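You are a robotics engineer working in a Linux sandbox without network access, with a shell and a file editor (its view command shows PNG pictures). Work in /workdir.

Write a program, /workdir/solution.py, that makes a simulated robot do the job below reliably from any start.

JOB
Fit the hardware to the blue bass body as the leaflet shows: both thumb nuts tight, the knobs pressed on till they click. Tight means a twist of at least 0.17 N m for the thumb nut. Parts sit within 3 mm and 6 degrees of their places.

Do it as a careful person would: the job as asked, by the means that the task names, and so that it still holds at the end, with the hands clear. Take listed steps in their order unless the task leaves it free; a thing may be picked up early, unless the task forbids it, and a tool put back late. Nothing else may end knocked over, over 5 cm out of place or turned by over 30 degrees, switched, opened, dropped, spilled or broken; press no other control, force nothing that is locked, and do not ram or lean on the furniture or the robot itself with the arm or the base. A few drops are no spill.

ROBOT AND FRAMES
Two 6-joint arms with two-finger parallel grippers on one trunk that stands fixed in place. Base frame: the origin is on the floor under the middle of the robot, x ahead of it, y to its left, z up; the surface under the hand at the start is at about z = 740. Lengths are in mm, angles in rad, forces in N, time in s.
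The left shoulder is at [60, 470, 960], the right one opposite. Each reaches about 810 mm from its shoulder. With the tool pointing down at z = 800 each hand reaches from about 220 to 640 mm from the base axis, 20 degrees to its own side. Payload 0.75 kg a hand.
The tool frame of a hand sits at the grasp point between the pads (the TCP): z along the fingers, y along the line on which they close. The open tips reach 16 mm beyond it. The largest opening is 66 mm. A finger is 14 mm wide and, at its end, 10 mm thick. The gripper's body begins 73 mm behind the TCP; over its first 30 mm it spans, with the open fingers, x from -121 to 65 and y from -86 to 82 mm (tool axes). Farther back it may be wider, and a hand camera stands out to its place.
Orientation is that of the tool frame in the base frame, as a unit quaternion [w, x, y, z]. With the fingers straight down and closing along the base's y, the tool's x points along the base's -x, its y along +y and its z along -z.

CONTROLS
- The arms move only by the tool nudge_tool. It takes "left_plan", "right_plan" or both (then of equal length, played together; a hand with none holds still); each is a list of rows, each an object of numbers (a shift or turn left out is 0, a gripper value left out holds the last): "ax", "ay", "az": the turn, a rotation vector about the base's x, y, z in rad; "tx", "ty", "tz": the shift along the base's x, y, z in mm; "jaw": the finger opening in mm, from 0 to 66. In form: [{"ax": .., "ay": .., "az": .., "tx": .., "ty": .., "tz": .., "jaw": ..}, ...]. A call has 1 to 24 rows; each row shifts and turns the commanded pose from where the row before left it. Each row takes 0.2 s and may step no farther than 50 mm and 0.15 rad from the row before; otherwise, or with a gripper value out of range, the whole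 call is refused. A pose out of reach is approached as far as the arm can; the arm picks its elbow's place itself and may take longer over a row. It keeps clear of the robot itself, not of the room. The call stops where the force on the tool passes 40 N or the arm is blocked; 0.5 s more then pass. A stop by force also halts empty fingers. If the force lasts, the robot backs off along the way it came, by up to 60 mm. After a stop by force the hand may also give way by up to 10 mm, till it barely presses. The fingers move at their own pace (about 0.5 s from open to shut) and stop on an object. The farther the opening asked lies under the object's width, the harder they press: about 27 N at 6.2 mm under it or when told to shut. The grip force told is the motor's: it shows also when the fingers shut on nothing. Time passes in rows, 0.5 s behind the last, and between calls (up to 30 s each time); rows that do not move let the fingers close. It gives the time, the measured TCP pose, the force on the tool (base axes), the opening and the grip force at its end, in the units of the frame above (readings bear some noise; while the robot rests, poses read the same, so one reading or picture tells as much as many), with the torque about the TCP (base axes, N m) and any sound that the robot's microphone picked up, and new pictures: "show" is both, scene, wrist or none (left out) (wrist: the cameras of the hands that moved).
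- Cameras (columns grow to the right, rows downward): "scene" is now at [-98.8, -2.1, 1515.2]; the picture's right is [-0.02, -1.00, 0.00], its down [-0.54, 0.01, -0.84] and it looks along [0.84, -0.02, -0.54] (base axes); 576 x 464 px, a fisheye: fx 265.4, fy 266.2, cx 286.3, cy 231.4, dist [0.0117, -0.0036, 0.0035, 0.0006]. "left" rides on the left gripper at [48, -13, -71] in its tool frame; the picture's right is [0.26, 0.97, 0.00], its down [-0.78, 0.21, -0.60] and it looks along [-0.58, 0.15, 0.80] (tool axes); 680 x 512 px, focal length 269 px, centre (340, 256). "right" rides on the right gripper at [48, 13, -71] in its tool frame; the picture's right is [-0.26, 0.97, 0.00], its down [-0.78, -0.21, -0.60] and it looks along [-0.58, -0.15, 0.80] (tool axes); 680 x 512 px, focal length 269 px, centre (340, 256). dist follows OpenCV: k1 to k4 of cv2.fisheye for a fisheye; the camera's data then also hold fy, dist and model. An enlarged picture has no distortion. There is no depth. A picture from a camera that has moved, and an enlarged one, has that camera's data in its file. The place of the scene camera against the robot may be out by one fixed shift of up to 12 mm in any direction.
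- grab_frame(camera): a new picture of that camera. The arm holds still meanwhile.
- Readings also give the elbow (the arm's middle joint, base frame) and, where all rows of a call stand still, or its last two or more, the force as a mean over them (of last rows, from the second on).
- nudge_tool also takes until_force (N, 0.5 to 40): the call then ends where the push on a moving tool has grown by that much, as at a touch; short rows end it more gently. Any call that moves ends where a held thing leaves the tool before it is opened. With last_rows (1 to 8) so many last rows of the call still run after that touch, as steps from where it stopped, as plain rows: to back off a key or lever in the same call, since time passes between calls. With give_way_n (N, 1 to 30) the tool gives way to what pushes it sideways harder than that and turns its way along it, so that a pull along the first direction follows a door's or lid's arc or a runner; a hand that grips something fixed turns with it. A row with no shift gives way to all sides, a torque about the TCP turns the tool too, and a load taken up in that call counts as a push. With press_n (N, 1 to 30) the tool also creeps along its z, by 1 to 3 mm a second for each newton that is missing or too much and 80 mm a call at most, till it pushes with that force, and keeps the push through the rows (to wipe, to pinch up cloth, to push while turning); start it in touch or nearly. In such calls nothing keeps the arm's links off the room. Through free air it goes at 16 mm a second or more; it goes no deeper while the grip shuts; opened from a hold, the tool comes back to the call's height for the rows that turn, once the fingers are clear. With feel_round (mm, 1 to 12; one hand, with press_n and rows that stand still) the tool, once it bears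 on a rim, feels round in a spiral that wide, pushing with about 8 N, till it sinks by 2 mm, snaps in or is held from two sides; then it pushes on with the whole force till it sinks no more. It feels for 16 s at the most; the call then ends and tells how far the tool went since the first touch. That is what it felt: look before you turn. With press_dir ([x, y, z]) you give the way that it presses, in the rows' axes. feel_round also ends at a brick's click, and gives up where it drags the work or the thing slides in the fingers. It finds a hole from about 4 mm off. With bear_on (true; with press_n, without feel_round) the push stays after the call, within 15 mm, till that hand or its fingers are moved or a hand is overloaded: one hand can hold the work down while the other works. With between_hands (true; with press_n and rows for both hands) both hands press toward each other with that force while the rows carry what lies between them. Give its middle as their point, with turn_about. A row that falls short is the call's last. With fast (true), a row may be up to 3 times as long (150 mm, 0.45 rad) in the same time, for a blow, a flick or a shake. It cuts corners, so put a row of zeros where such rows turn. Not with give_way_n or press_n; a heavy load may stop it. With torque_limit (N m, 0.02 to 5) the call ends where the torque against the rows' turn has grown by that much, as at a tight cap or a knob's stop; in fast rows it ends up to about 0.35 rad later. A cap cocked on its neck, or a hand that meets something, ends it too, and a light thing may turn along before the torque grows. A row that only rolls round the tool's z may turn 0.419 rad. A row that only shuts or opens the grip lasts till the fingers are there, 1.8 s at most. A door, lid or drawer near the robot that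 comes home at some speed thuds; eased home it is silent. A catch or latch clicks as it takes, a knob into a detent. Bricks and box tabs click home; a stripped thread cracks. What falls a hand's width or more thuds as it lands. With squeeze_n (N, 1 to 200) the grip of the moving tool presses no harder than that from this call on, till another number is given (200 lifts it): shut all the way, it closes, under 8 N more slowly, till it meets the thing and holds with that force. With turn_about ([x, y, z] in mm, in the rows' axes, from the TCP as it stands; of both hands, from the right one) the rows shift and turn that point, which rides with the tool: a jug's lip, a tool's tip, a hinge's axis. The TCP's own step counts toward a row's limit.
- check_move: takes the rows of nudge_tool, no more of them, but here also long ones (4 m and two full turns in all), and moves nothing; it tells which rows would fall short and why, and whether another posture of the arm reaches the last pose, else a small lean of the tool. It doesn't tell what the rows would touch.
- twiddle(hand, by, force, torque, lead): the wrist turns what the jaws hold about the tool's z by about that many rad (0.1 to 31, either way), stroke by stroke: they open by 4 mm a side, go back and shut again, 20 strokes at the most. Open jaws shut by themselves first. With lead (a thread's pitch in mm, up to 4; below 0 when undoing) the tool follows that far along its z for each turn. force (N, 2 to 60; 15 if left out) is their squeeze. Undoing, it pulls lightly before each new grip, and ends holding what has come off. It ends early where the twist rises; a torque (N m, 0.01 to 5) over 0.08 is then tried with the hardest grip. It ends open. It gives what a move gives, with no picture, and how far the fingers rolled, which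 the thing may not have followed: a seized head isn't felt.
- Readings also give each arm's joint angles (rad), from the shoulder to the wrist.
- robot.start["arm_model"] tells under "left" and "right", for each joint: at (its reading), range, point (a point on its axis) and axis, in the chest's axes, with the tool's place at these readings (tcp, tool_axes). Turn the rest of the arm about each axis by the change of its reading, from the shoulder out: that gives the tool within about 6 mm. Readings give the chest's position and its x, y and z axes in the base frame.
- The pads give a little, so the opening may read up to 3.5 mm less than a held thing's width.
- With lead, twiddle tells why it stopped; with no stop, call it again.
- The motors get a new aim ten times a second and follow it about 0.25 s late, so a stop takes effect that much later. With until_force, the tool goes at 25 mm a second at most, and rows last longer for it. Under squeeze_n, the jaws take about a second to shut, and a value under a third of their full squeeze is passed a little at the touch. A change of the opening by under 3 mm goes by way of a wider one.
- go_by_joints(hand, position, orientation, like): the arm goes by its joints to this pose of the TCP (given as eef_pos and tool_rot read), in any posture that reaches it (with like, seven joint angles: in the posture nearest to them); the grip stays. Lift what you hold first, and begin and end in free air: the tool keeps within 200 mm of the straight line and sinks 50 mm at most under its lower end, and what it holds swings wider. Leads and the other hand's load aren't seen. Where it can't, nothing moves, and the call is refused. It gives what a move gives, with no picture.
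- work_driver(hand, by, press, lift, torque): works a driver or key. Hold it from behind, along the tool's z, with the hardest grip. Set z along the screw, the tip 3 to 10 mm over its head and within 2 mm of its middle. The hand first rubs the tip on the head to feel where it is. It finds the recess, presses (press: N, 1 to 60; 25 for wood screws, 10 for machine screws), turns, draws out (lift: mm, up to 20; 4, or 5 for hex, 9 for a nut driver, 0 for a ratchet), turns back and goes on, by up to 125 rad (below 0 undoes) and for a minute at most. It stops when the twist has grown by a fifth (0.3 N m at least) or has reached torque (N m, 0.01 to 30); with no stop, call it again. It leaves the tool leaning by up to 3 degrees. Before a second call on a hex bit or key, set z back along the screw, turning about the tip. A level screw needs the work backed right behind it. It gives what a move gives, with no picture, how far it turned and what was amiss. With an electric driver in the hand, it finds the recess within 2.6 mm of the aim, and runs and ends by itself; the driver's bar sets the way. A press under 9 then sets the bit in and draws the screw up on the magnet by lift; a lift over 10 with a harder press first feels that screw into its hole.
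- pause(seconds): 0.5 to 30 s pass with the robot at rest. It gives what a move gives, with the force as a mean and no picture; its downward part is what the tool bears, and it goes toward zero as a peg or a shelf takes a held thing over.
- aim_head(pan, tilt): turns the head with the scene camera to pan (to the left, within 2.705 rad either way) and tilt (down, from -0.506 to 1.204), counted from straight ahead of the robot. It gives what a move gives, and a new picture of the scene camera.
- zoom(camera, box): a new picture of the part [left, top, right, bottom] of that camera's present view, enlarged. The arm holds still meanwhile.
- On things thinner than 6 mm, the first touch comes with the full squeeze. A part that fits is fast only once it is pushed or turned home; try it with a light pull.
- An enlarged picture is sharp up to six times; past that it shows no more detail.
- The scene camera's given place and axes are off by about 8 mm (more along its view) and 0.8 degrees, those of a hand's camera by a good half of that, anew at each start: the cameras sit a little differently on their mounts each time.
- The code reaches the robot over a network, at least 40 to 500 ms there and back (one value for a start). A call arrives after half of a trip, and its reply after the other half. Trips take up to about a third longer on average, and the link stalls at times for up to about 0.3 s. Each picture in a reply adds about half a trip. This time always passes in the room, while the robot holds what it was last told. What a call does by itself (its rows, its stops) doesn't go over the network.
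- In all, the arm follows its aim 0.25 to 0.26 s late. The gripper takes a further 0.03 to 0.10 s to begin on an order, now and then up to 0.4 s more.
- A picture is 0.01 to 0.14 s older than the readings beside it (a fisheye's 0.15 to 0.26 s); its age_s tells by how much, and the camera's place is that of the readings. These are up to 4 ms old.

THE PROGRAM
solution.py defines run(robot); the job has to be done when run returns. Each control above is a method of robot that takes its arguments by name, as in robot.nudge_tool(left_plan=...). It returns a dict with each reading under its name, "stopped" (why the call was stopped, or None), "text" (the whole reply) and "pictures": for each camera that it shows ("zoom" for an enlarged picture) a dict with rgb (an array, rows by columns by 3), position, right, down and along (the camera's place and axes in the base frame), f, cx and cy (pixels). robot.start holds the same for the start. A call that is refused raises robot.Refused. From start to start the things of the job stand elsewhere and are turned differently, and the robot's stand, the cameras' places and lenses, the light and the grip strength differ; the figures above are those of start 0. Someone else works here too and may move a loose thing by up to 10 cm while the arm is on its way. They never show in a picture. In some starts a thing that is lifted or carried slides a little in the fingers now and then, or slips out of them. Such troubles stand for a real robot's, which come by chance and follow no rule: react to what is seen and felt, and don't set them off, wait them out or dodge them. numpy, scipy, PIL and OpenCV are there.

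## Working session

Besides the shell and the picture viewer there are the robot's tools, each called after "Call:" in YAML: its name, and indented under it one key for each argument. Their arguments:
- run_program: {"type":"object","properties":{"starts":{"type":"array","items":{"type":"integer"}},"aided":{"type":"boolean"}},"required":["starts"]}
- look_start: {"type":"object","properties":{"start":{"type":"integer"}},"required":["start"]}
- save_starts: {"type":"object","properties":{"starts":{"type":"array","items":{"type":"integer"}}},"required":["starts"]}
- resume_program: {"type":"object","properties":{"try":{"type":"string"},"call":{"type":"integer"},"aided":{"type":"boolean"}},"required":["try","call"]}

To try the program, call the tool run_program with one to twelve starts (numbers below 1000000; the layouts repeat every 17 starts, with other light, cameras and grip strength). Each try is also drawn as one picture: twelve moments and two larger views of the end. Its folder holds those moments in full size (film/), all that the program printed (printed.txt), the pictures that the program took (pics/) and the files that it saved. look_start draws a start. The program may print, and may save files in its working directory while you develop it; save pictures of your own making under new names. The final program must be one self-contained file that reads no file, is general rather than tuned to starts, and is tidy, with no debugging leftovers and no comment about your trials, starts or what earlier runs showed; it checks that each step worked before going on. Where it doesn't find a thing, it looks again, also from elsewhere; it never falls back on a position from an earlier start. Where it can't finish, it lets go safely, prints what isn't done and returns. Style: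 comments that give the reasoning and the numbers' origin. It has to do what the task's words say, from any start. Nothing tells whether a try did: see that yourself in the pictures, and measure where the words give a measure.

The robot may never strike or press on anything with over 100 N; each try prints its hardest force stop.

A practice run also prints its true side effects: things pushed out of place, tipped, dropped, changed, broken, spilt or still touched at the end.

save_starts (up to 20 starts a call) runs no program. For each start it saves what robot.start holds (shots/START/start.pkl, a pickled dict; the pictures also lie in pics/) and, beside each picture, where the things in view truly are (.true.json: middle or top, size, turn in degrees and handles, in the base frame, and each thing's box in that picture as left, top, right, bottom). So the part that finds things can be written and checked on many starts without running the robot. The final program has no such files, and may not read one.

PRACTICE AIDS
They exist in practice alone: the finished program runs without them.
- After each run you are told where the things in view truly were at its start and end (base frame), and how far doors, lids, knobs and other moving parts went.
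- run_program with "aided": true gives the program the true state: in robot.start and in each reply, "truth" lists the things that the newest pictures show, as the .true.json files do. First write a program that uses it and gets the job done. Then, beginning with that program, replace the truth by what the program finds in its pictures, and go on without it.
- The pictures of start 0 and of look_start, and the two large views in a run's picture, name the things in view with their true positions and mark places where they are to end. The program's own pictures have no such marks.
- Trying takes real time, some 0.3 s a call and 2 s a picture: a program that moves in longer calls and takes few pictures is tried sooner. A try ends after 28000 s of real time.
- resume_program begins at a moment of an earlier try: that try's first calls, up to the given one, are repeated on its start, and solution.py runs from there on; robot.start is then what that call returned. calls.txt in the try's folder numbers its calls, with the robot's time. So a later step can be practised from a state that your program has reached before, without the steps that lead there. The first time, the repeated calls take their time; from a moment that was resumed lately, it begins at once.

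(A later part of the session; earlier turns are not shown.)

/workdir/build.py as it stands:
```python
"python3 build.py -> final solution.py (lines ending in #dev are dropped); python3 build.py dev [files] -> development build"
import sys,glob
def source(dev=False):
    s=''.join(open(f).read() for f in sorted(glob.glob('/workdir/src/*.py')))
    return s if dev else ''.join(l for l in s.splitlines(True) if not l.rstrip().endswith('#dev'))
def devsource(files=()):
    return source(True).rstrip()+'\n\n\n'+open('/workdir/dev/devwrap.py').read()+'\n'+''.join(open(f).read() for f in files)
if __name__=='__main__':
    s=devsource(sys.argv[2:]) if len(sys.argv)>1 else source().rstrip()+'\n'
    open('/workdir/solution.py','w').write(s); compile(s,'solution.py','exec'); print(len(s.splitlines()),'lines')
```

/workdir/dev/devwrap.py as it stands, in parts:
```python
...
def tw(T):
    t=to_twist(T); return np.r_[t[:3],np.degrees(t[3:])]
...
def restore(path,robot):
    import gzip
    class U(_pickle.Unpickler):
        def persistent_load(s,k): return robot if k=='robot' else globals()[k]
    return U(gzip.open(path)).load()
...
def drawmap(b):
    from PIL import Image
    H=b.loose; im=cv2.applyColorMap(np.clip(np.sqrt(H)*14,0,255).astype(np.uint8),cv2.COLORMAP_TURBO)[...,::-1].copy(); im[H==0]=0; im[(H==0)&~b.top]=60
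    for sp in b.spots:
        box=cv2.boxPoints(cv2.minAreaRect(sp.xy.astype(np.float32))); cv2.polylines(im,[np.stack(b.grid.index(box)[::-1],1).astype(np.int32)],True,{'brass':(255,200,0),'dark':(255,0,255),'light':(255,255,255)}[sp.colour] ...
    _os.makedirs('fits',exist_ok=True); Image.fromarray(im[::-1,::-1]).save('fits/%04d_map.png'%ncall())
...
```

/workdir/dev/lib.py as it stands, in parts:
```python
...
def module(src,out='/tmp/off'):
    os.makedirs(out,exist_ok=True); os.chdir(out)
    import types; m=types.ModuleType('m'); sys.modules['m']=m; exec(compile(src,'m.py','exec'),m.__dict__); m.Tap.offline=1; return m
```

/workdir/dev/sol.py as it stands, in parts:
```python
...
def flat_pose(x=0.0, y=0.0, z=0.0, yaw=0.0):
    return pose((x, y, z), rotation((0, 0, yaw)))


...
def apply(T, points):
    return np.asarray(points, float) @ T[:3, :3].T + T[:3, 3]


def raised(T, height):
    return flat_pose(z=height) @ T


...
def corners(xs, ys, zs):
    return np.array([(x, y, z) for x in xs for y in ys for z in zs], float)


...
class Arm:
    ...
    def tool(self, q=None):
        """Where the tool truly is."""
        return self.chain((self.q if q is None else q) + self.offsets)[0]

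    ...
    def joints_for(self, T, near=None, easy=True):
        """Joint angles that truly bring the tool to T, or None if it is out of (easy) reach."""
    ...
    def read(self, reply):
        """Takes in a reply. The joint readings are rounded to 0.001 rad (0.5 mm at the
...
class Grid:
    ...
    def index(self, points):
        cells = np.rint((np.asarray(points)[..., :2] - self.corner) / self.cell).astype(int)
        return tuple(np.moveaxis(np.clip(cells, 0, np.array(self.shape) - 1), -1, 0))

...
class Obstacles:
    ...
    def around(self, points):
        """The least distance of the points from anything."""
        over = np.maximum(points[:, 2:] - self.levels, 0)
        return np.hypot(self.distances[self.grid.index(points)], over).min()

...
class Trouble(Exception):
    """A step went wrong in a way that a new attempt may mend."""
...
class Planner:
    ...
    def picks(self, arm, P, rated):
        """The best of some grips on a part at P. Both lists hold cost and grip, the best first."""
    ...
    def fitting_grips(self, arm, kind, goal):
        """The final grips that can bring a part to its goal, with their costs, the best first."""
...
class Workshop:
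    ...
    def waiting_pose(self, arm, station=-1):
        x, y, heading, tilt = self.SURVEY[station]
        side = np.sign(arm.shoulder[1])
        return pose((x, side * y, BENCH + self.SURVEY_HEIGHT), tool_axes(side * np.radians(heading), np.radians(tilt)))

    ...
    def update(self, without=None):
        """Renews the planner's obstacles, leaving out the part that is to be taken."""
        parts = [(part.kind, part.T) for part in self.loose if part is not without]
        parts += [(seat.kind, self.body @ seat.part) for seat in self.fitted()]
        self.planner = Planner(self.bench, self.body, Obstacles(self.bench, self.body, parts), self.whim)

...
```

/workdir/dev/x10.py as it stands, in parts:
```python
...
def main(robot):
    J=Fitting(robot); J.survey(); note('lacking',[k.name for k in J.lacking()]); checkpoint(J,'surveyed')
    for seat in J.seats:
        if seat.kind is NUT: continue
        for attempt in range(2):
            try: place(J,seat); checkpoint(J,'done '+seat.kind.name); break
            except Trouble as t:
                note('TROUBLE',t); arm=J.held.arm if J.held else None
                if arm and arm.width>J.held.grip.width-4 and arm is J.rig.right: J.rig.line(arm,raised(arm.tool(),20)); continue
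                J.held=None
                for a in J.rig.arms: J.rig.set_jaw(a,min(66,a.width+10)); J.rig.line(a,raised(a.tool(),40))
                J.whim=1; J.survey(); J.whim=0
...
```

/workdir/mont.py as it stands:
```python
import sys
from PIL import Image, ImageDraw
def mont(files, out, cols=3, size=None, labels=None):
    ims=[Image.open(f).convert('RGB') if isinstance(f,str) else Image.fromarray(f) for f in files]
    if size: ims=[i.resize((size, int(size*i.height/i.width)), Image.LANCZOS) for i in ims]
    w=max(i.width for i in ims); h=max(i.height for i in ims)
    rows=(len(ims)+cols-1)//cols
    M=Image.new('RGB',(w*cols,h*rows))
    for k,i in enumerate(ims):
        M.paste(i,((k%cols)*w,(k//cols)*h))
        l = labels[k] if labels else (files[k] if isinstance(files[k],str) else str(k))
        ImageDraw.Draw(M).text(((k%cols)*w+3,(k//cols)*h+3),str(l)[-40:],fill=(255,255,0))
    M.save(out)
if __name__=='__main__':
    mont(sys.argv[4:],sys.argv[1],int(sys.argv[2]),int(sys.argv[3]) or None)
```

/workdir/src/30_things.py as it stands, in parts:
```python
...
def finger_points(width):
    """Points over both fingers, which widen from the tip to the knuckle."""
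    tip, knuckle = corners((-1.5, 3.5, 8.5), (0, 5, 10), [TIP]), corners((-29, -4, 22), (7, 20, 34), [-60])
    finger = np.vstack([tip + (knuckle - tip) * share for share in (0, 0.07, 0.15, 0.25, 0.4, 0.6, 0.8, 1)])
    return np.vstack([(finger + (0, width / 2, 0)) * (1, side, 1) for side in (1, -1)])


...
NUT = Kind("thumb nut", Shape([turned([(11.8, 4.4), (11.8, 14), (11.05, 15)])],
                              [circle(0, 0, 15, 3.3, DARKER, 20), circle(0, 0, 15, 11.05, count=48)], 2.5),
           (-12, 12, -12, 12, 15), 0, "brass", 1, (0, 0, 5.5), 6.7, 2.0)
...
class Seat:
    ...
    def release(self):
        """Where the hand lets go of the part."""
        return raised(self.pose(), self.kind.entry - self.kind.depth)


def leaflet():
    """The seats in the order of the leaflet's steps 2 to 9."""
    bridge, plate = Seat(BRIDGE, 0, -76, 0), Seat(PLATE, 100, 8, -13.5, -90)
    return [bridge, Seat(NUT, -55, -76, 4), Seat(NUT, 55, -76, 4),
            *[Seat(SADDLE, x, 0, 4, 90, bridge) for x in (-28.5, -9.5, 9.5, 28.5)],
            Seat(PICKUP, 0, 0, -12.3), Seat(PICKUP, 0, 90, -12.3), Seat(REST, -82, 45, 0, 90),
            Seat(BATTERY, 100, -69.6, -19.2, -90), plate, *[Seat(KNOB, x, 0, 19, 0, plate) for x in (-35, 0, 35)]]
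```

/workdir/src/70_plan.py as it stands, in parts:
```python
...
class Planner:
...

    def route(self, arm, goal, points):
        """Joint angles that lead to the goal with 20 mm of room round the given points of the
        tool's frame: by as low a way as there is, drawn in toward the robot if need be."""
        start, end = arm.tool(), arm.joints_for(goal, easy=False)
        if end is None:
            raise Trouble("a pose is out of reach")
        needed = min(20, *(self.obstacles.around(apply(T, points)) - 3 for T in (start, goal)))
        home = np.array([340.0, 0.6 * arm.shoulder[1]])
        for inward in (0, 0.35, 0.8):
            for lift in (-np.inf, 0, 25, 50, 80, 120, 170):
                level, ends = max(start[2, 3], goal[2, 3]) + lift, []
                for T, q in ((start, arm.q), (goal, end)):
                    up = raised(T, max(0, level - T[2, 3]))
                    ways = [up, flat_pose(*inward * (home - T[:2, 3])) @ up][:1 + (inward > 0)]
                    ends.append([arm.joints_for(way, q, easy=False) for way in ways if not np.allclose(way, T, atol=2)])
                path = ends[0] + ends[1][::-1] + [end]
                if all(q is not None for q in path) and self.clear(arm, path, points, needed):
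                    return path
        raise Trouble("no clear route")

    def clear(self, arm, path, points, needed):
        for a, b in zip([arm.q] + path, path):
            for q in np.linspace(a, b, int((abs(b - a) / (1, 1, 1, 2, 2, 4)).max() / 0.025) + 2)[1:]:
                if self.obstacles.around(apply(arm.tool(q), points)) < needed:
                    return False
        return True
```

```bash
cd /workdir && cat src/20_edges.py dev/lib.py; cat /tmp/smoke/notes.txt | head -30
```

```text
# ---------------------------------------------------------------------------
# Pictures, and fitting the edges of a known shape to them
# ---------------------------------------------------------------------------

# Signed edge detectors: weights on the steps of log red, green and blue from the
# outside of an outline to its inside. ANY takes a step of whatever colour.
ANY = (0.0, 0.0, 0.0)
DARKER = (-0.58, -0.58, -0.58)
LIGHTER = (0.58, 0.58, 0.58)
WARMER = (0.7, 0.0, -0.7)


def picture_pose(picture):
    axes = np.stack([picture["right"], picture["down"], picture["along"]], 1)
    u, _, vt = np.linalg.svd(axes)
    return pose(picture["position"], u @ vt)


class View:
    """An undistorted picture, the pose of its camera and the pixels that are not hidden."""

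    def __init__(self, picture, camera):
        self.rgb = np.ascontiguousarray(picture["rgb"])
        self.f = float(picture["f"])
        self.centre = np.array([picture["cx"], picture["cy"]], float)
        self.camera = camera
        self.smooth = cv2.GaussianBlur(self.rgb.astype(np.float32), (0, 0), 0.7)
        self.open = np.zeros(self.rgb.shape[:2], np.uint8)
        self.open[2:-2, 2:-2] = 1

    def project(self, points):
        """Pixel coordinates (whole numbers at the pixels' middles) and depths."""
        local = apply(inverse(self.camera), points)
        depth = local[..., 2]
        return self.centre - 0.5 + self.f * local[..., :2] / np.maximum(depth, 1)[..., None], depth

    def on_level(self, pixels, z):
        """Where the rays through these pixels meet the level z."""
        plane = (np.asarray(pixels, float) - self.centre + 0.5) / self.f
        rays = np.concatenate([plane, np.ones_like(plane[..., :1])], -1) @ self.camera[:3, :3].T
        eye = self.camera[:3, 3]
        return eye + rays * ((z - eye[2]) / np.minimum(rays[..., 2], -1e-3))[..., None]

    def cover(self, image, points, margin=0):
        """Clears in `image` what the convex hull of the points covers."""
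        pixels, depth = self.project(points)
        if (depth > 1).sum() >= 3:
            hull = cv2.convexHull(np.clip(pixels[depth > 1], -2e4, 2e4).round().astype(np.int32))
            cv2.fillConvexPoly(image, hull, 0)
            if margin >= 1:
                cv2.polylines(image, [hull], True, 0, int(2 * margin))

    def hide(self, points, margin=0):
        self.cover(self.open, points, margin)

    def shows(self, points):
        pixels, depth = self.project(points)
        return (depth > 1) & (sample(self.open, pixels, cv2.INTER_NEAREST) > 0)


def sample(image, pixels, how=cv2.INTER_LINEAR):
    """Values of the image at pixels of any array shape; zero outside."""
    flat = np.clip(pixels, -1e4, 1e4).astype(np.float32).reshape(-1, 2)
    if not len(flat):
        return np.zeros(pixels.shape[:-1] + image.shape[2:], image.dtype)
    grid = np.pad(flat, ((0, -len(flat) % 256), (0, 0))).reshape(-1, 256, 2)
    values = cv2.remap(image, grid, None, how).reshape((-1,) + image.shape[2:])
    return values[:len(flat)].reshape(pixels.shape[:-1] + image.shape[2:])


def segment(a, b, inward, detector=ANY, step=1.5):
    """Edge samples along a straight line: rows of point, direction, inward, detector."""
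    a, b = np.array(a, float), np.array(b, float)
    count = max(2, round(np.linalg.norm(b - a) / step))
    points = a + (np.arange(count)[:, None] + 0.5) / count * (b - a)
    return np.c_[points, np.tile(np.r_[unit(b - a), inward, detector], (count, 1))]


def rectangle(x, y, z, length, width, detector=ANY, step=1.5):
    """Edge samples round a level rectangle, its very corners left out."""
    a, b, rows = length / 2, width / 2, []
    for s in (-1, 1):
        rows.append(segment((x + s * a, y - b + 0.5, z), (x + s * a, y + b - 0.5, z), (-s, 0, 0), detector, step))
        rows.append(segment((x - a + 0.5, y + s * b, z), (x + a - 0.5, y + s * b, z), (0, -s, 0), detector, step))
    return np.vstack(rows)


def ring(x, y, z, radius, count=24):
    angle = np.arange(count) * 2 * np.pi / count
    return np.c_[x + radius * np.cos(angle), y + radius * np.sin(angle), np.full(count, float(z))]


def circle(x, y, z, radius, detector=ANY, count=16):
    points = ring(x, y, z, radius, count)
    inward = unit([x, y, z] - points)
    return np.c_[points, np.cross(inward, (0, 0, 1)), inward, np.tile(detector, (count, 1))]


def moved(T, rows):
    """Edge samples taken from the frame of T to the frame that T is given in."""
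    R = T[:3, :3].T
    return np.c_[apply(T, rows[:, :3]), rows[:, 3:6] @ R, rows[:, 6:9] @ R, rows[:, 9:]]


def turned(profile, x=0.0, y=0.0, count=48):
    """Vertices of a convex solid of revolution from (radius, z) pairs."""
    return np.vstack([ring(x, y, z, radius, count) for radius, z in profile])


def block(xs, ys, zs, rounding=0.0):
    """Vertices of a box whose edges are rounded."""
    if not rounding:
        return corners(xs, ys, zs)
    inner = corners(*[(low + rounding, high - rounding) for low, high in (xs, ys, zs)])
    ball = unit(corners((0, 0.4, 1), (0, 0.4, 1), (0, 0.4, 1))[1:])
    return np.vstack([c + rounding * ball * np.sign(c - inner.mean(0)) for c in inner])


class Shape:
    """Convex pieces, which give the outline from any side, and marks on faces that look up.
    Screens are pieces that only hide; what lies under the floor is sunk out of sight."""

    def __init__(self, pieces=(), marks=(), step=1.5, screens=(), floor=-np.inf):
        self.pieces = list(pieces)
        self.marks = np.vstack(marks) if len(marks) else np.zeros((0, 12))
        self.step = step
        self.screens = list(screens)
        self.floor = floor
        self.points = np.vstack(self.pieces + [self.marks[:, :3]])

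    def edges(self, view, T):
        """The edge samples that the view can show with the shape at T."""
        eye = apply(inverse(T), view.camera[:3, 3])
        pixels = [view.project(apply(T, piece))[0].astype(np.float32) for piece in self.pieces + self.screens]
        orders = [cv2.convexHull(p, returnPoints=False).ravel() for p in pixels]
        hulls = [p[order] for p, order in zip(pixels, orders)]
        rows = [self.marks[self.marks[:, 2] < eye[2]] if self.pieces else self.marks]
        for k, piece in enumerate(self.pieces + self.screens):
            # Only a piece that stands above a mark can hide it.
            marks = rows[0]
            covered = within(hulls[k], view.project(apply(T, marks[:, :3]))[0], 2)
            rows[0] = marks[~(covered & (marks[:, 2] < piece[:, 2].max() - 1))]
        for k, piece in enumerate(self.pieces):
            outline = self.outline(piece[orders[k]], piece.mean(0), eye)
            for other in hulls[:k] + hulls[k + 1:]:
                outline = outline[~within(other, view.project(apply(T, outline[:, :3]))[0], 2)]
            rows.append(outline)
        rows = np.vstack(rows)
        return rows[view.shows(apply(T, rows[:, :3])) & (rows[:, 2] > self.floor)]

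    def outline(self, loop, middle, eye):
        sides = np.roll(loop, -1, 0) - loop
        sight = unit(loop - eye)
        lengths = np.linalg.norm(np.cross(sides, sight), axis=1) + 1e-9
        ends = np.cumsum(lengths)
        along = np.arange(self.step / 2, ends[-1], self.step)
        k = np.searchsorted(ends, along)
        points = loop[k] + sides[k] * (1 - (ends[k] - along) / lengths[k])[:, None]
        inward = unit(np.cross(sides[k], sight[k]))
        inward *= np.sign(((middle - points) * inward).sum(1))[:, None]
        return np.c_[points, unit(sides[k]), inward, np.zeros_like(points)]


def within(hull, pixels, margin):
    """Which pixels lie in a convex polygon or within the margin of it."""
    sides = unit(np.roll(hull, -1, 0) - hull)
    outward = np.c_[sides[:, 1], -sides[:, 0]]
    outward *= np.sign(((hull - hull.mean(0)) * outward).sum())
    return (pixels @ outward.T - (hull * outward).sum(1) < margin).all(1)


class Profiles:
    """Colour profiles across the expected edges, and how each edge moves with the pose."""

    def __init__(self, views, shape, T, cov):
        parts = [self.lay_out(view, shape.edges(view, T), T) for view in views]
        self.rows, self.pixels, self.normals, self.J = (np.concatenate(column) for column in zip(*parts))
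        self.view_of = np.concatenate([np.full(len(part[0]), k) for k, part in enumerate(parts)])
        self.count = len(self.rows)
        if not self.count:
            return
        self.sigma = np.sqrt(np.einsum("ij,jk,ik->i", self.J, cov, self.J))
        self.reach = int(np.clip(3.2 * np.percentile(self.sigma, 90) + 4, 6, 220))
        offsets = np.arange(-self.reach, self.reach + 1.0)
        colours, shown = [], []
        for view, (_, pixels, normals, _) in zip(views, parts):
            line = pixels[:, None] + offsets[:, None] * normals[:, None]
            aside = 1.2 * normals[:, None, ::-1] * (1, -1)
            colours.append(sum(sample(view.smooth, line + k * aside) for k in (-1, 0, 1)) / 3)
            shown.append(sample(view.open, line, cv2.INTER_NEAREST))
        self.colours = np.concatenate(colours)
        # Steps of the logarithm count alike in light and shade; the 12 grey levels
        # keep the grain of the darkest parts from counting as edges.
        steps = np.gradient(np.log(self.colours + 12), axis=1)
        detector = self.rows[:, 9:]
        signed = np.einsum("isc,ic->is", steps, detector)
        strength = np.where(detector.any(1)[:, None], np.maximum(signed, 0), np.linalg.norm(steps, axis=2))
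        self.strength = strength * ndimage.minimum_filter1d(np.concatenate(shown), 3, axis=1)

    @staticmethod
    def lay_out(view, rows, T):
        points = rows[:, :3]

        def shift(direction):
            return (view.project(apply(T, points + 0.01 * direction))[0] - pixels) / 0.01

        pixels = view.project(apply(T, points))[0]
        normals = unit(shift(rows[:, 3:6]))[:, ::-1] * (1, -1)
        normals *= np.where((shift(rows[:, 6:9]) * normals).sum(1) < 0, -1, 1)[:, None]
        by_shift = np.stack([(shift(axis) * normals).sum(1) for axis in np.eye(3)], 1)
        return rows, pixels, normals, np.c_[by_shift, np.cross(points, by_shift)]

    def search(self, cov, rng):
        """The twist within the covariance that lays most samples on edges: a swarm of
        guesses, thinned and drawn tighter as the edges are sharpened."""
        response = (self.strength / (self.strength + 0.08)).astype(np.float32)
        root = np.linalg.cholesky(cov)
        pick = np.arange(0, self.count, max(1, self.count // 160))
        response, moves = response[pick], (self.J[pick] @ root).astype(np.float32)
        swarm = 1.3 * rng.standard_normal((3000, 6)).astype(np.float32)
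        scale = 0.3
        while True:
            blur = scale * np.median(self.sigma)
            widened = ndimage.maximum_filter1d(response, 2 * int(blur / 2) + 1, axis=1)
            widened = np.pad(ndimage.gaussian_filter1d(widened, max(0.5, blur / 2), axis=1), ((0, 0), (1, 1)))
            index = np.clip(np.rint(swarm @ moves.T) + self.reach + 1, 0, 2 * self.reach + 2).astype(np.intp)
            score = widened[np.arange(len(pick)), index].mean(1) - 0.002 * (swarm ** 2).sum(1)
            swarm = swarm[np.argsort(-score)[:50]]
            if blur < 0.6:
                return root @ swarm[0]
            swarm = np.repeat(swarm, 24, 0) + scale * rng.standard_normal((1200, 6)).astype(np.float32)
            scale *= 0.65

    def nearest_edges(self, window):
        """Offset in pixels to the best edge near each sample, and whether there is one."""
        offsets = np.arange(-self.reach, self.reach + 1.0)
        strength, rows = self.strength, np.arange(self.count)
        peaks = strength * (strength >= ndimage.maximum_filter1d(strength, 3, axis=1))
        worth = peaks / (peaks + 0.15) * np.exp(-0.5 * (offsets / window) ** 2)
        k = worth[:, 3:-3].argmax(1) + 3
        # The logarithm draws an edge toward its dark side, so its place is taken from the
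        # plain colours: it lies where they have gone half of their way.
        local = self.colours[rows[:, None], k[:, None] + np.arange(-3, 4)]
        steps = np.diff(local, axis=1)
        way = unit(local[:, 5] - local[:, 1])
        weight = np.maximum(np.einsum("isc,ic->is", steps, way), 0) ** 2 + 1e-9
        found = offsets[k] + weight @ (np.arange(6) - 2.5) / weight.sum(1)
        return found, peaks[rows, k] > 0.035


class Fit:
    """Pose of a shape that best explains the edges in some views, given a guess and its
    covariance (a twist in the shape's frame). `support` is the share of the visible edge
    samples that found an edge; `information` and `pull` are the normal equations."""

    PIXEL_NOISE = 0.8  # generous, as the errors along one edge are not independent

    def __init__(self, views, shape, guess, cov):
        self.T, self.cov, self.support, self.count = guess, cov, 0.0, 0
        rng = np.random.default_rng(0)
        for share in (1.0, 0.06):
            profiles = Profiles(views, shape, self.T, share * cov)
            if profiles.count < 12:
                return
            if np.median(profiles.sigma) > 1.0:
                self.T = self.T @ from_twist(profiles.search(share * cov, rng))
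        prior = np.linalg.inv(cov)
        for window in (2.5, 1.8, 1.4, 1.2):
            profiles = Profiles(views, shape, self.T, 0 * cov)
            if profiles.count < 12:
                return
            offsets, found = profiles.nearest_edges(window)
            J, step = profiles.J, np.zeros(6)
            astray = to_twist(inverse(guess) @ self.T)
            for _ in range(4):
                misfit = offsets - J @ step
                weight = found / (1 + (misfit / (0.5 * window)) ** 2) ** 2 / self.PIXEL_NOISE ** 2
                self.information = (J.T * weight) @ J
                step = np.linalg.solve(self.information + prior, J.T @ (weight * offsets) - prior @ astray)
            self.T = self.T @ from_twist(step)
        misfit = offsets - J @ step
        self.pull = J.T @ (weight * misfit)
        self.cov = np.linalg.inv(self.information + prior)
        self.profiles, self.misfit = profiles, misfit
        self.matched = found & (abs(misfit) < 1.3)
        self.support, self.count = self.matched.mean(), int(self.matched.sum())
        astray += step
        self.surprise = np.sqrt(astray @ prior @ astray)

import sys; sys.path.insert(0,'/workdir'); sys.path.insert(0,'/workdir/dev')
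import build, pickle, glob, json, os
from PIL import Image
from mont import mont
open('/workdir/dev/sol.py','w').write(build.source())
from sol import *
np.set_printoptions(precision=2,suppress=True,linewidth=170)
def load(f):
    f=f.replace('.png','').replace('.json','')
    d=json.load(open(f+'.json')); d={k:(np.array(v) if isinstance(v,list) else v) for k,v in d.items()}
    d['rgb']=np.array(Image.open(f+'.png').convert('RGB')); d['name']=f
    return d
def save(im,f='/workdir/pics/m.png'): Image.fromarray(im).save(f)
def bright(im,g=.6): return (255*(im/255.)**g).astype(np.uint8)
def oldrun(run):
    "start dict and list of (camera, picture, readings, tag) of an exploration run"
    L=pickle.load(open(f'/workdir/runs/{run}/log.pkl','rb')); st=dict(L[0][2])
    st['pictures']={c:load(f'/workdir/runs/{run}/pics/000_{c}') for c in('left','right','scene')}
    fs=[f for f in sorted(glob.glob(f'/workdir/runs/{run}/pics/*.png')) if not os.path.basename(f).startswith('000')]
    E=[e for e in L[1:] if e[3]]; assert len(E)==len(fs),(len(E),len(fs))
    return st,[(e[1].get('camera','scene'),load(f),e[2],e[4]) for e,f in zip(E,fs)]
def overlay(fit,views,k=0,g=.6):
    im=bright(views[k].rgb,g).copy(); im[views[k].open==0]=(im[views[k].open==0]*.6+[40,0,40]).astype(np.uint8)
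    if fit.count:
        p=fit.profiles
        for u,m,v in zip(p.pixels,fit.matched,p.view_of):
            if v==k: cv2.circle(im,tuple((u*16).round().astype(int)),16,(0,255,0) if m else (255,0,0),-1,cv2.LINE_AA,4)
    return im
def rectify(view,T,xr,yr,z,s,step=None):
    X,Y=np.meshgrid(np.arange(xr[0],xr[1],1/s),np.arange(yr[1],yr[0],-1/s))
    im=sample(view.rgb,view.project(apply(T,np.stack([X,Y,np.full_like(X,z)],-1)))[0],cv2.INTER_CUBIC).copy()
    if step:
        for x in np.arange(np.ceil(xr[0]/step)*step,xr[1],step):
            c=int(round((x-xr[0])*s)); im[::4,c:c+1]=(255,255,0); cv2.putText(im,'%g'%x,(c,10),0,.35,(0,255,255))
        for y in np.arange(np.ceil(yr[0]/step)*step,yr[1],step):
            r=int(round((yr[1]-y)*s)); im[r:r+1,::4]=(255,255,0); cv2.putText(im,'%g'%y,(0,r),0,.35,(0,255,255))
    return im
def plot(series,f='/workdir/pics/m.png',w=1700,h=190):
    "series: list of panels, each a list of 1-d arrays"
    cols=[(255,80,80),(80,255,80),(90,160,255),(255,255,0),(255,0,255)]; out=[]
    for panel in series:
        im=np.zeros((h,w,3),np.uint8); lo=min(np.nanmin(a) for a in panel); hi=max(np.nanmax(a) for a in panel)+1e-9
        st=10**np.floor(np.log10((hi-lo)/2)); st*=2 if (hi-lo)/st>10 else 1
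        Y=lambda v:int(h-6-(v-lo)/(hi-lo)*(h-12))
        for g in np.arange(np.ceil(lo/st)*st,hi,st): im[Y(g)]=50; cv2.putText(im,'%g'%round(g,4),(0,Y(g)+4),0,.35,(200,200,200))
        for a,c in zip(panel,cols):
            p=[(int(35+k*(w-45)/max(1,len(a)-1)),Y(v)) for k,v in enumerate(a) if v==v]
            cv2.polylines(im,[np.array(p)],False,c,1,cv2.LINE_AA)
            for u in p: cv2.circle(im,u,2,c,-1)
        im[-1]=200; out.append(im)
    save(np.vstack(out),f)
def newrun(run):
    "calls of a run made with devwrap, pictures filled in lazily by pics()"
    L=pickle.load(open(f'/workdir/runs/{run}/log.pkl','rb'))
    fs=sorted(glob.glob(f'/workdir/runs/{run}/pics/*.png'),key=lambda f:int(os.path.basename(f).split('_')[0]))
    first=[f for f in fs if os.path.basename(f).startswith('000_')]; fs=[f for f in fs if f not in first]
    for c in L[0][2]['pictures']: L[0][2]['pictures'][c]['rgb']=np.array(Image.open(f'/workdir/runs/{run}/pics/000_{c}.png').convert('RGB'))
    E=[p for e in L[1:] for p in e[2]['pictures'].values()]
    if len(E)!=len(fs): print('pictures',len(E),'files',len(fs))
    for p,f in zip(E,fs): p['file']=f
    return L
def pic(e):
    p=dict(list(e[2]['pictures'].values())[0]); p['rgb']=np.array(Image.open(p['file']).convert('RGB')); return p
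class Replay:
    "serves the logged replies of a run in their order"
    class Refused(Exception): pass
    def __init__(s,run,first=0):
        s.L=newrun(run); s.k=first; s.start=s.L[0][2]
    def __getattr__(s,name):
        if name.startswith('__'): raise AttributeError(name)
        def f(**kw):
            s.k+=1; n,_,r=s.L[s.k]; assert n==name,(s.k,n,name); r=dict(r)
            r['pictures']={c:pic(s.L[s.k]) for c in r['pictures']}; return r
        return f
def module(src,out='/tmp/off'):
    os.makedirs(out,exist_ok=True); os.chdir(out)
    import types; m=types.ModuleType('m'); sys.modules['m']=m; exec(compile(src,'m.py','exec'),m.__dict__); m.Tap.offline=1; return m
[0] lacking []
[0] direct bridge [ 368.87 -405.38  740.04    0.      0.     -1.77] 0.0 4.0
[0] TROUBLE no clear route
[0] direct bridge [ 368.87 -405.38  740.04    0.      0.     -1.77] 0.0 4.0
[0] hover_bridge 0.9 100 [0. 0. 0. 0. 0. 0.]
[0] grip at [-0.  0.  0.  0.  0.  0.]
[0] width 56.0 0.0
[0] landmarks 0.9 100 [0. 0. 0. 0. 0. 0.] sd [1.5  1.5  0.8  0.25 0.25 0.5 ]
[0] held bridge 0.9 100 [0. 0. 0. 0. 0. 0.] 56.0
[0] held bridge 0.9 100 [0. 0. 0. 0. 0. 0.] 56.0
[0] settled [ 0.01  0.01 13.22 -0.05  0.11 -0.  ]
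[0] lowered 6.7 [-0.  -0.   6.7  0.   0.   0. ]
[0] lowered -2.0 [-0. -0. -2.  0.  0.  0.]
[0] landmarks 0.9 100 [0. 0. 0. 0. 0. 0.] sd [1.5  1.5  0.8  0.25 0.25 0.5 ]
[0] landmarks 0.9 100 [0. 0. 0. 0. 0. 0.] sd [1.5  1.5  0.8  0.25 0.25 0.5 ]
[0] seated bridge 0.9 100 [0. 0. 0. 0. 0. 0.] sd [1.  1.  1.  1.5 1.5 1.5]
[0] seated bridge 0.9 100 [0. 0. 0. 0. 0. 0.] sd [4. 4. 4. 6. 6. 6.]
[0] RESULT bridge [0. 0. 0. 0. 0. 0.]
[0] direct saddle [514.03 156.01 740.04   0.     0.    76.46] 2.67 None
[0] relay left 2.67 0.0 [260.     0.   740.04   0.     0.    40.  ] tilt 0.0 skew 0.0
[0] hover_saddle 0.9 100 [0. 0. 0. 0. 0. 0.]
[0] grip at [-0. -0.  0.  0.  0.  0.]
[0] width 22.0 0.1
[0] held saddle 0.9 100 [0. 0. 0. 0. 0. 0.] 22.0
[0] held saddle 0.9 100 [0. 0. 0. 0. 0. 0.] 22.0
[0] set down [ 0.  -0.   1.5  0.   0.   0. ]
[0] direct saddle [260.     0.   740.04   0.     0.    40.  ] 2.67 2.67
[0] hover_saddle 0.9 100 [0. 0. 0. 0. 0. 0.]
[0] grip at [ 0. -0.  0.  0.  0.  0.]
[0] width 22.0 0.0
```

View /workdir/start0/pics/000_scene.png

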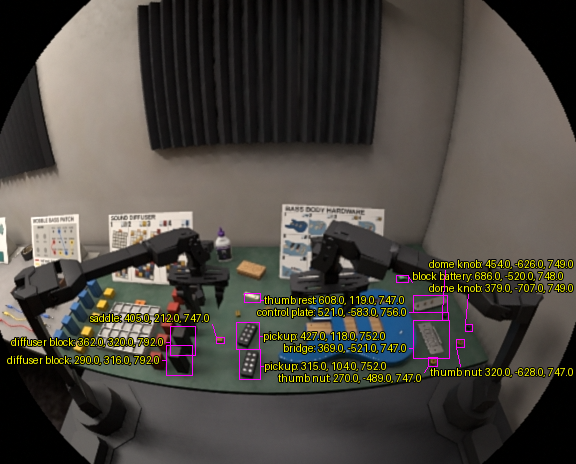

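```bash
cd /workdir && cat > dev/t38.py <<'EOF'
from lib import *
run='019_start46'; m=module(build.devsource(),'/tmp/smoke'); m.Job=m.Fitting
J=m.restore(sorted(glob.glob(f'/workdir/runs/{run}/ckpt/*.pkl'))[0],None); J.seats=m.leaflet()
R=J.rig.right; seat=J.seats[0]; part=[p for p in J.loose if p.kind is m.BRIDGE][0]
print('q',R.q,'tool',m.tw(R.tool()),'left',m.tw(J.rig.left.tool()))
J.update(without=part); fitting=J.planner.fitting_grips(R,m.BRIDGE,J.body@seat.release()); d=J.planner.picks(R,part.T,fitting); g=d[0][1]
J.update(); goal=m.raised(part.T@g.start,m.HOVER); print(m.tw(goal),R.joints_for(goal,easy=False))
pts=np.vstack([m.HAND,m.finger_points(66)]); O=J.planner.obstacles
print([O.around(m.apply(T,pts)) for T in (R.tool(),goal)])
end=R.joints_for(goal,easy=False); start=R.tool(); home=np.array([340.0,0.6*R.shoulder[1]])
for inward in (0,.35,.8):
  for lift in (-np.inf,0,25,50,80,120,170):
    level, ends = max(start[2, 3], goal[2, 3]) + lift, []
    for T, q in ((start, R.q), (goal, end)):
        up = m.raised(T, max(0, level - T[2, 3]))
        ways = [up, m.flat_pose(*inward * (home - T[:2, 3])) @ up][:1 + (inward > 0)]
        ends.append([R.joints_for(way, q, easy=False) for way in ways if not np.allclose(way, T, atol=2)])
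    path = ends[0] + ends[1][::-1] + [end]
    if any(q is None for q in path): print(inward,lift,[q is None for q in path]); continue
    print(inward,lift,[min(O.around(m.apply(R.tool(q),pts)) for q in np.linspace(a,b,40)).round(0) for a,b in zip([R.q]+path,path)])
m.drawmap(J.bench)
EOF
cd dev && python3 -W ignore t38.py; ls /tmp/smoke/fits
```

```text
q [ 0.25 -0.21  1.93  0.04  1.55  0.19] tool [ 308.46 -401.14 1022.65    0.11 -169.63    0.06] left [228.16 355.53 820.85 -18.27 158.64   3.15]Traceback (most recent call last):
  File "/workdir/dev/t38.py", line 6, in <module>
    J.update(without=part); fitting=J.planner.fitting_grips(R,m.BRIDGE,J.body@seat.release()); d=J.planner.picks(R,part.T,fitting); g=d[0][1]
                                                                                                                                      ~^^^
IndexError: list index out of range
ls: cannot access '/tmp/smoke/fits': No such file or directory
```

```bash
cd /workdir && cat > dev/t38.py <<'EOF'
from lib import *
run='019_start46'; m=module(build.devsource(),'/tmp/smoke'); m.Job=m.Fitting
J=m.restore(sorted(glob.glob(f'/workdir/runs/{run}/ckpt/*.pkl'))[0],None); J.seats=m.leaflet()
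R=J.rig.left; J.update(); goal=J.waiting_pose(R)
pts=np.vstack([m.HAND,m.finger_points(66)]); O=J.planner.obstacles
print([O.around(m.apply(T,pts)) for T in (R.tool(),goal)],R.q,R.limits)
end=R.joints_for(goal,easy=False); start=R.tool(); home=np.array([340.0,0.6*R.shoulder[1]])
for inward in (0,.35,.8):
  for lift in (-np.inf,0,25,50,80,120,170):
    level, ends = max(start[2, 3], goal[2, 3]) + lift, []
    for T, q in ((start, R.q), (goal, end)):
        up = m.raised(T, max(0, level - T[2, 3]))
        ways = [up, m.flat_pose(*inward * (home - T[:2, 3])) @ up][:1 + (inward > 0)]
        ends.append([R.joints_for(way, q, easy=False) for way in ways if not np.allclose(way, T, atol=2)])
    path = ends[0] + ends[1][::-1] + [end]
    if any(q is None for q in path): print(inward,lift,[q is None for q in path]); continue
    print(inward,lift,[min(O.around(m.apply(R.tool(q),pts)) for q in np.linspace(a,b,40)).round(0) for a,b in zip([R.q]+path,path)])
m.drawmap(J.bench)
EOF
cd dev && python3 -W ignore t38.py; ls /tmp/smoke/fits
```

```text
[np.float64(23.775058896055246), np.float64(93.13178253173828)] [ 0.92 -0.16  2.76 -0.76  0.49  1.74] [[-3.05  3.05]
 [-1.82  1.22]
 [ 0.03  3.11]
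 [-3.05  3.05]
 [-1.83  2.2 ]
 [-3.05  3.05]]
0 -inf [np.float64(0.0)]
0 0 [np.float64(17.0), np.float64(93.0)]
0 25 [np.float64(14.0), np.float64(93.0), np.float64(93.0)]
0 50 [np.float64(14.0), np.float64(96.0), np.float64(92.0)]
0 80 [np.float64(13.0), np.float64(99.0), np.float64(92.0)]
0 120 [np.float64(14.0), np.float64(116.0), np.float64(91.0)]
0 170 [np.float64(14.0), np.float64(150.0), np.float64(90.0)]
0.35 -inf [np.float64(11.0), np.float64(0.0), np.float64(93.0)]
0.35 0 [np.float64(17.0), np.float64(96.0), np.float64(95.0), np.float64(93.0)]
0.35 25 [np.float64(14.0), np.float64(120.0), np.float64(120.0), np.float64(93.0), np.float64(93.0)]
0.35 50 [np.float64(14.0), np.float64(145.0), np.float64(126.0), np.float64(96.0), np.float64(92.0)]
0.35 80 [np.float64(13.0), np.float64(174.0), np.float64(129.0), np.float64(99.0), np.float64(92.0)]
0.35 120 [np.float64(14.0), np.float64(214.0), np.float64(143.0), np.float64(116.0), np.float64(91.0)]
0.35 170 [np.float64(14.0), np.float64(243.0), np.float64(172.0), np.float64(150.0), np.float64(90.0)]
0.8 -inf [np.float64(0.0), np.float64(14.0), np.float64(93.0)]
0.8 0 [np.float64(17.0), np.float64(102.0), np.float64(106.0), np.float64(93.0)]
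0.8 25 [np.float64(14.0), np.float64(125.0), np.float64(128.0), np.float64(93.0), np.float64(93.0)]
0.8 50 [np.float64(14.0), np.float64(150.0), np.float64(152.0), np.float64(96.0), np.float64(92.0)]
0.8 80 [np.float64(13.0), np.float64(179.0), np.float64(178.0), np.float64(99.0), np.float64(92.0)]
0.8 120 [np.float64(14.0), np.float64(218.0), np.float64(188.0), np.float64(116.0), np.float64(91.0)]
0.8 170 [False, False, True, False, False]
-001_map.png
```

```bash
cd /workdir && python3 - <<'EOF'
s=open('src/70_plan.py').read()
a=s.index("    def route(self, arm, goal, points):"); b=s.index("    def clear(self, arm, path")
s=s[:a]+'''    def route(self, arm, goal, points):
        """Joint angles that lead to the goal with room round the given points of the tool's
        frame: by as low a way as there is, drawn in toward the robot if need be."""
        start, end = arm.tool(), arm.joints_for(goal, easy=False)
        if end is None:
            raise Trouble("a pose is out of reach")
        at_ends = min(self.obstacles.around(apply(T, points)) for T in (start, goal))
        home = np.array([340.0, 0.6 * arm.shoulder[1]])
        for room, inward, lift in corners((20, 6), (0, 0.35, 0.8), (-np.inf, 0, 25, 50, 80, 120, 170)):
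            level, legs = max(start[2, 3], goal[2, 3]) + lift, []
            for T, q in ((start, arm.q), (goal, end)):
                rise = max(0, level - T[2, 3])
                ways = [raised(T, z) for z in np.linspace(0, rise, int(rise / 60) + 2)[1:]]
                ways += [flat_pose(*inward * (home - T[:2, 3])) @ ways[-1]] * int(inward > 0)
                legs.append([arm.joints_for(way, q, easy=False) for way in ways if not np.allclose(way, T, atol=2)])
            path = legs[0] + legs[1][::-1] + [end]
            if all(q is not None for q in path) and self.clear(arm, path, points, min(room, at_ends - 3)):
                return path
        raise Trouble("no clear route")

'''+s[b:]
open('src/70_plan.py','w').write(s)
s=open('dev/x10.py').read()
s=s.replace("if seat.kind is NUT: continue","if seat.kind is NUT or seat.base is not None and seat.base.part is None: continue")
open('dev/x10.py','w').write(s)
EOF
python3 -W ignore dev/smoke.py 019_start46 dev/x10.py && python3 build.py dev dev/x10.py
```

```text
[0] relay left 2.67 0.0 [260.     0.   740.04   0.     0.    40.  ] tilt 0.0 skew 0.0
[0] relay left 7.39 4.73 [260.     0.   740.04   0.     0.    60.  ] tilt -35.0 skew -15.0
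[0] relay left 1.33 0.0 [ 260.      0.    740.04    0.      0.   -140.  ] tilt 0.0 skew 0.0
[0] relay left 5.46 3.05 [ 260.      0.    740.04    0.      0.   -140.  ] tilt -35.0 skew 0.0
[0] relay left 0.87 0.0 [360.   -40.   782.04   0.     0.   100.  ] tilt 10.0 skew 0.0
[0] relay left 0.87 0.0 [360.   -40.   782.04   0.     0.   100.  ] tilt 10.0 skew 0.0
[0] relay left 0.87 0.87 [260.     0.   740.04   0.     0.   100.  ] tilt 10.0 skew 0.0
[0] relay right 6.17 6.17 [ 460.   -460.    740.04    0.      0.     60.  ] tilt 20.0 skew 0.0
calls 409 fitted 13 51 s
1751 lines
```

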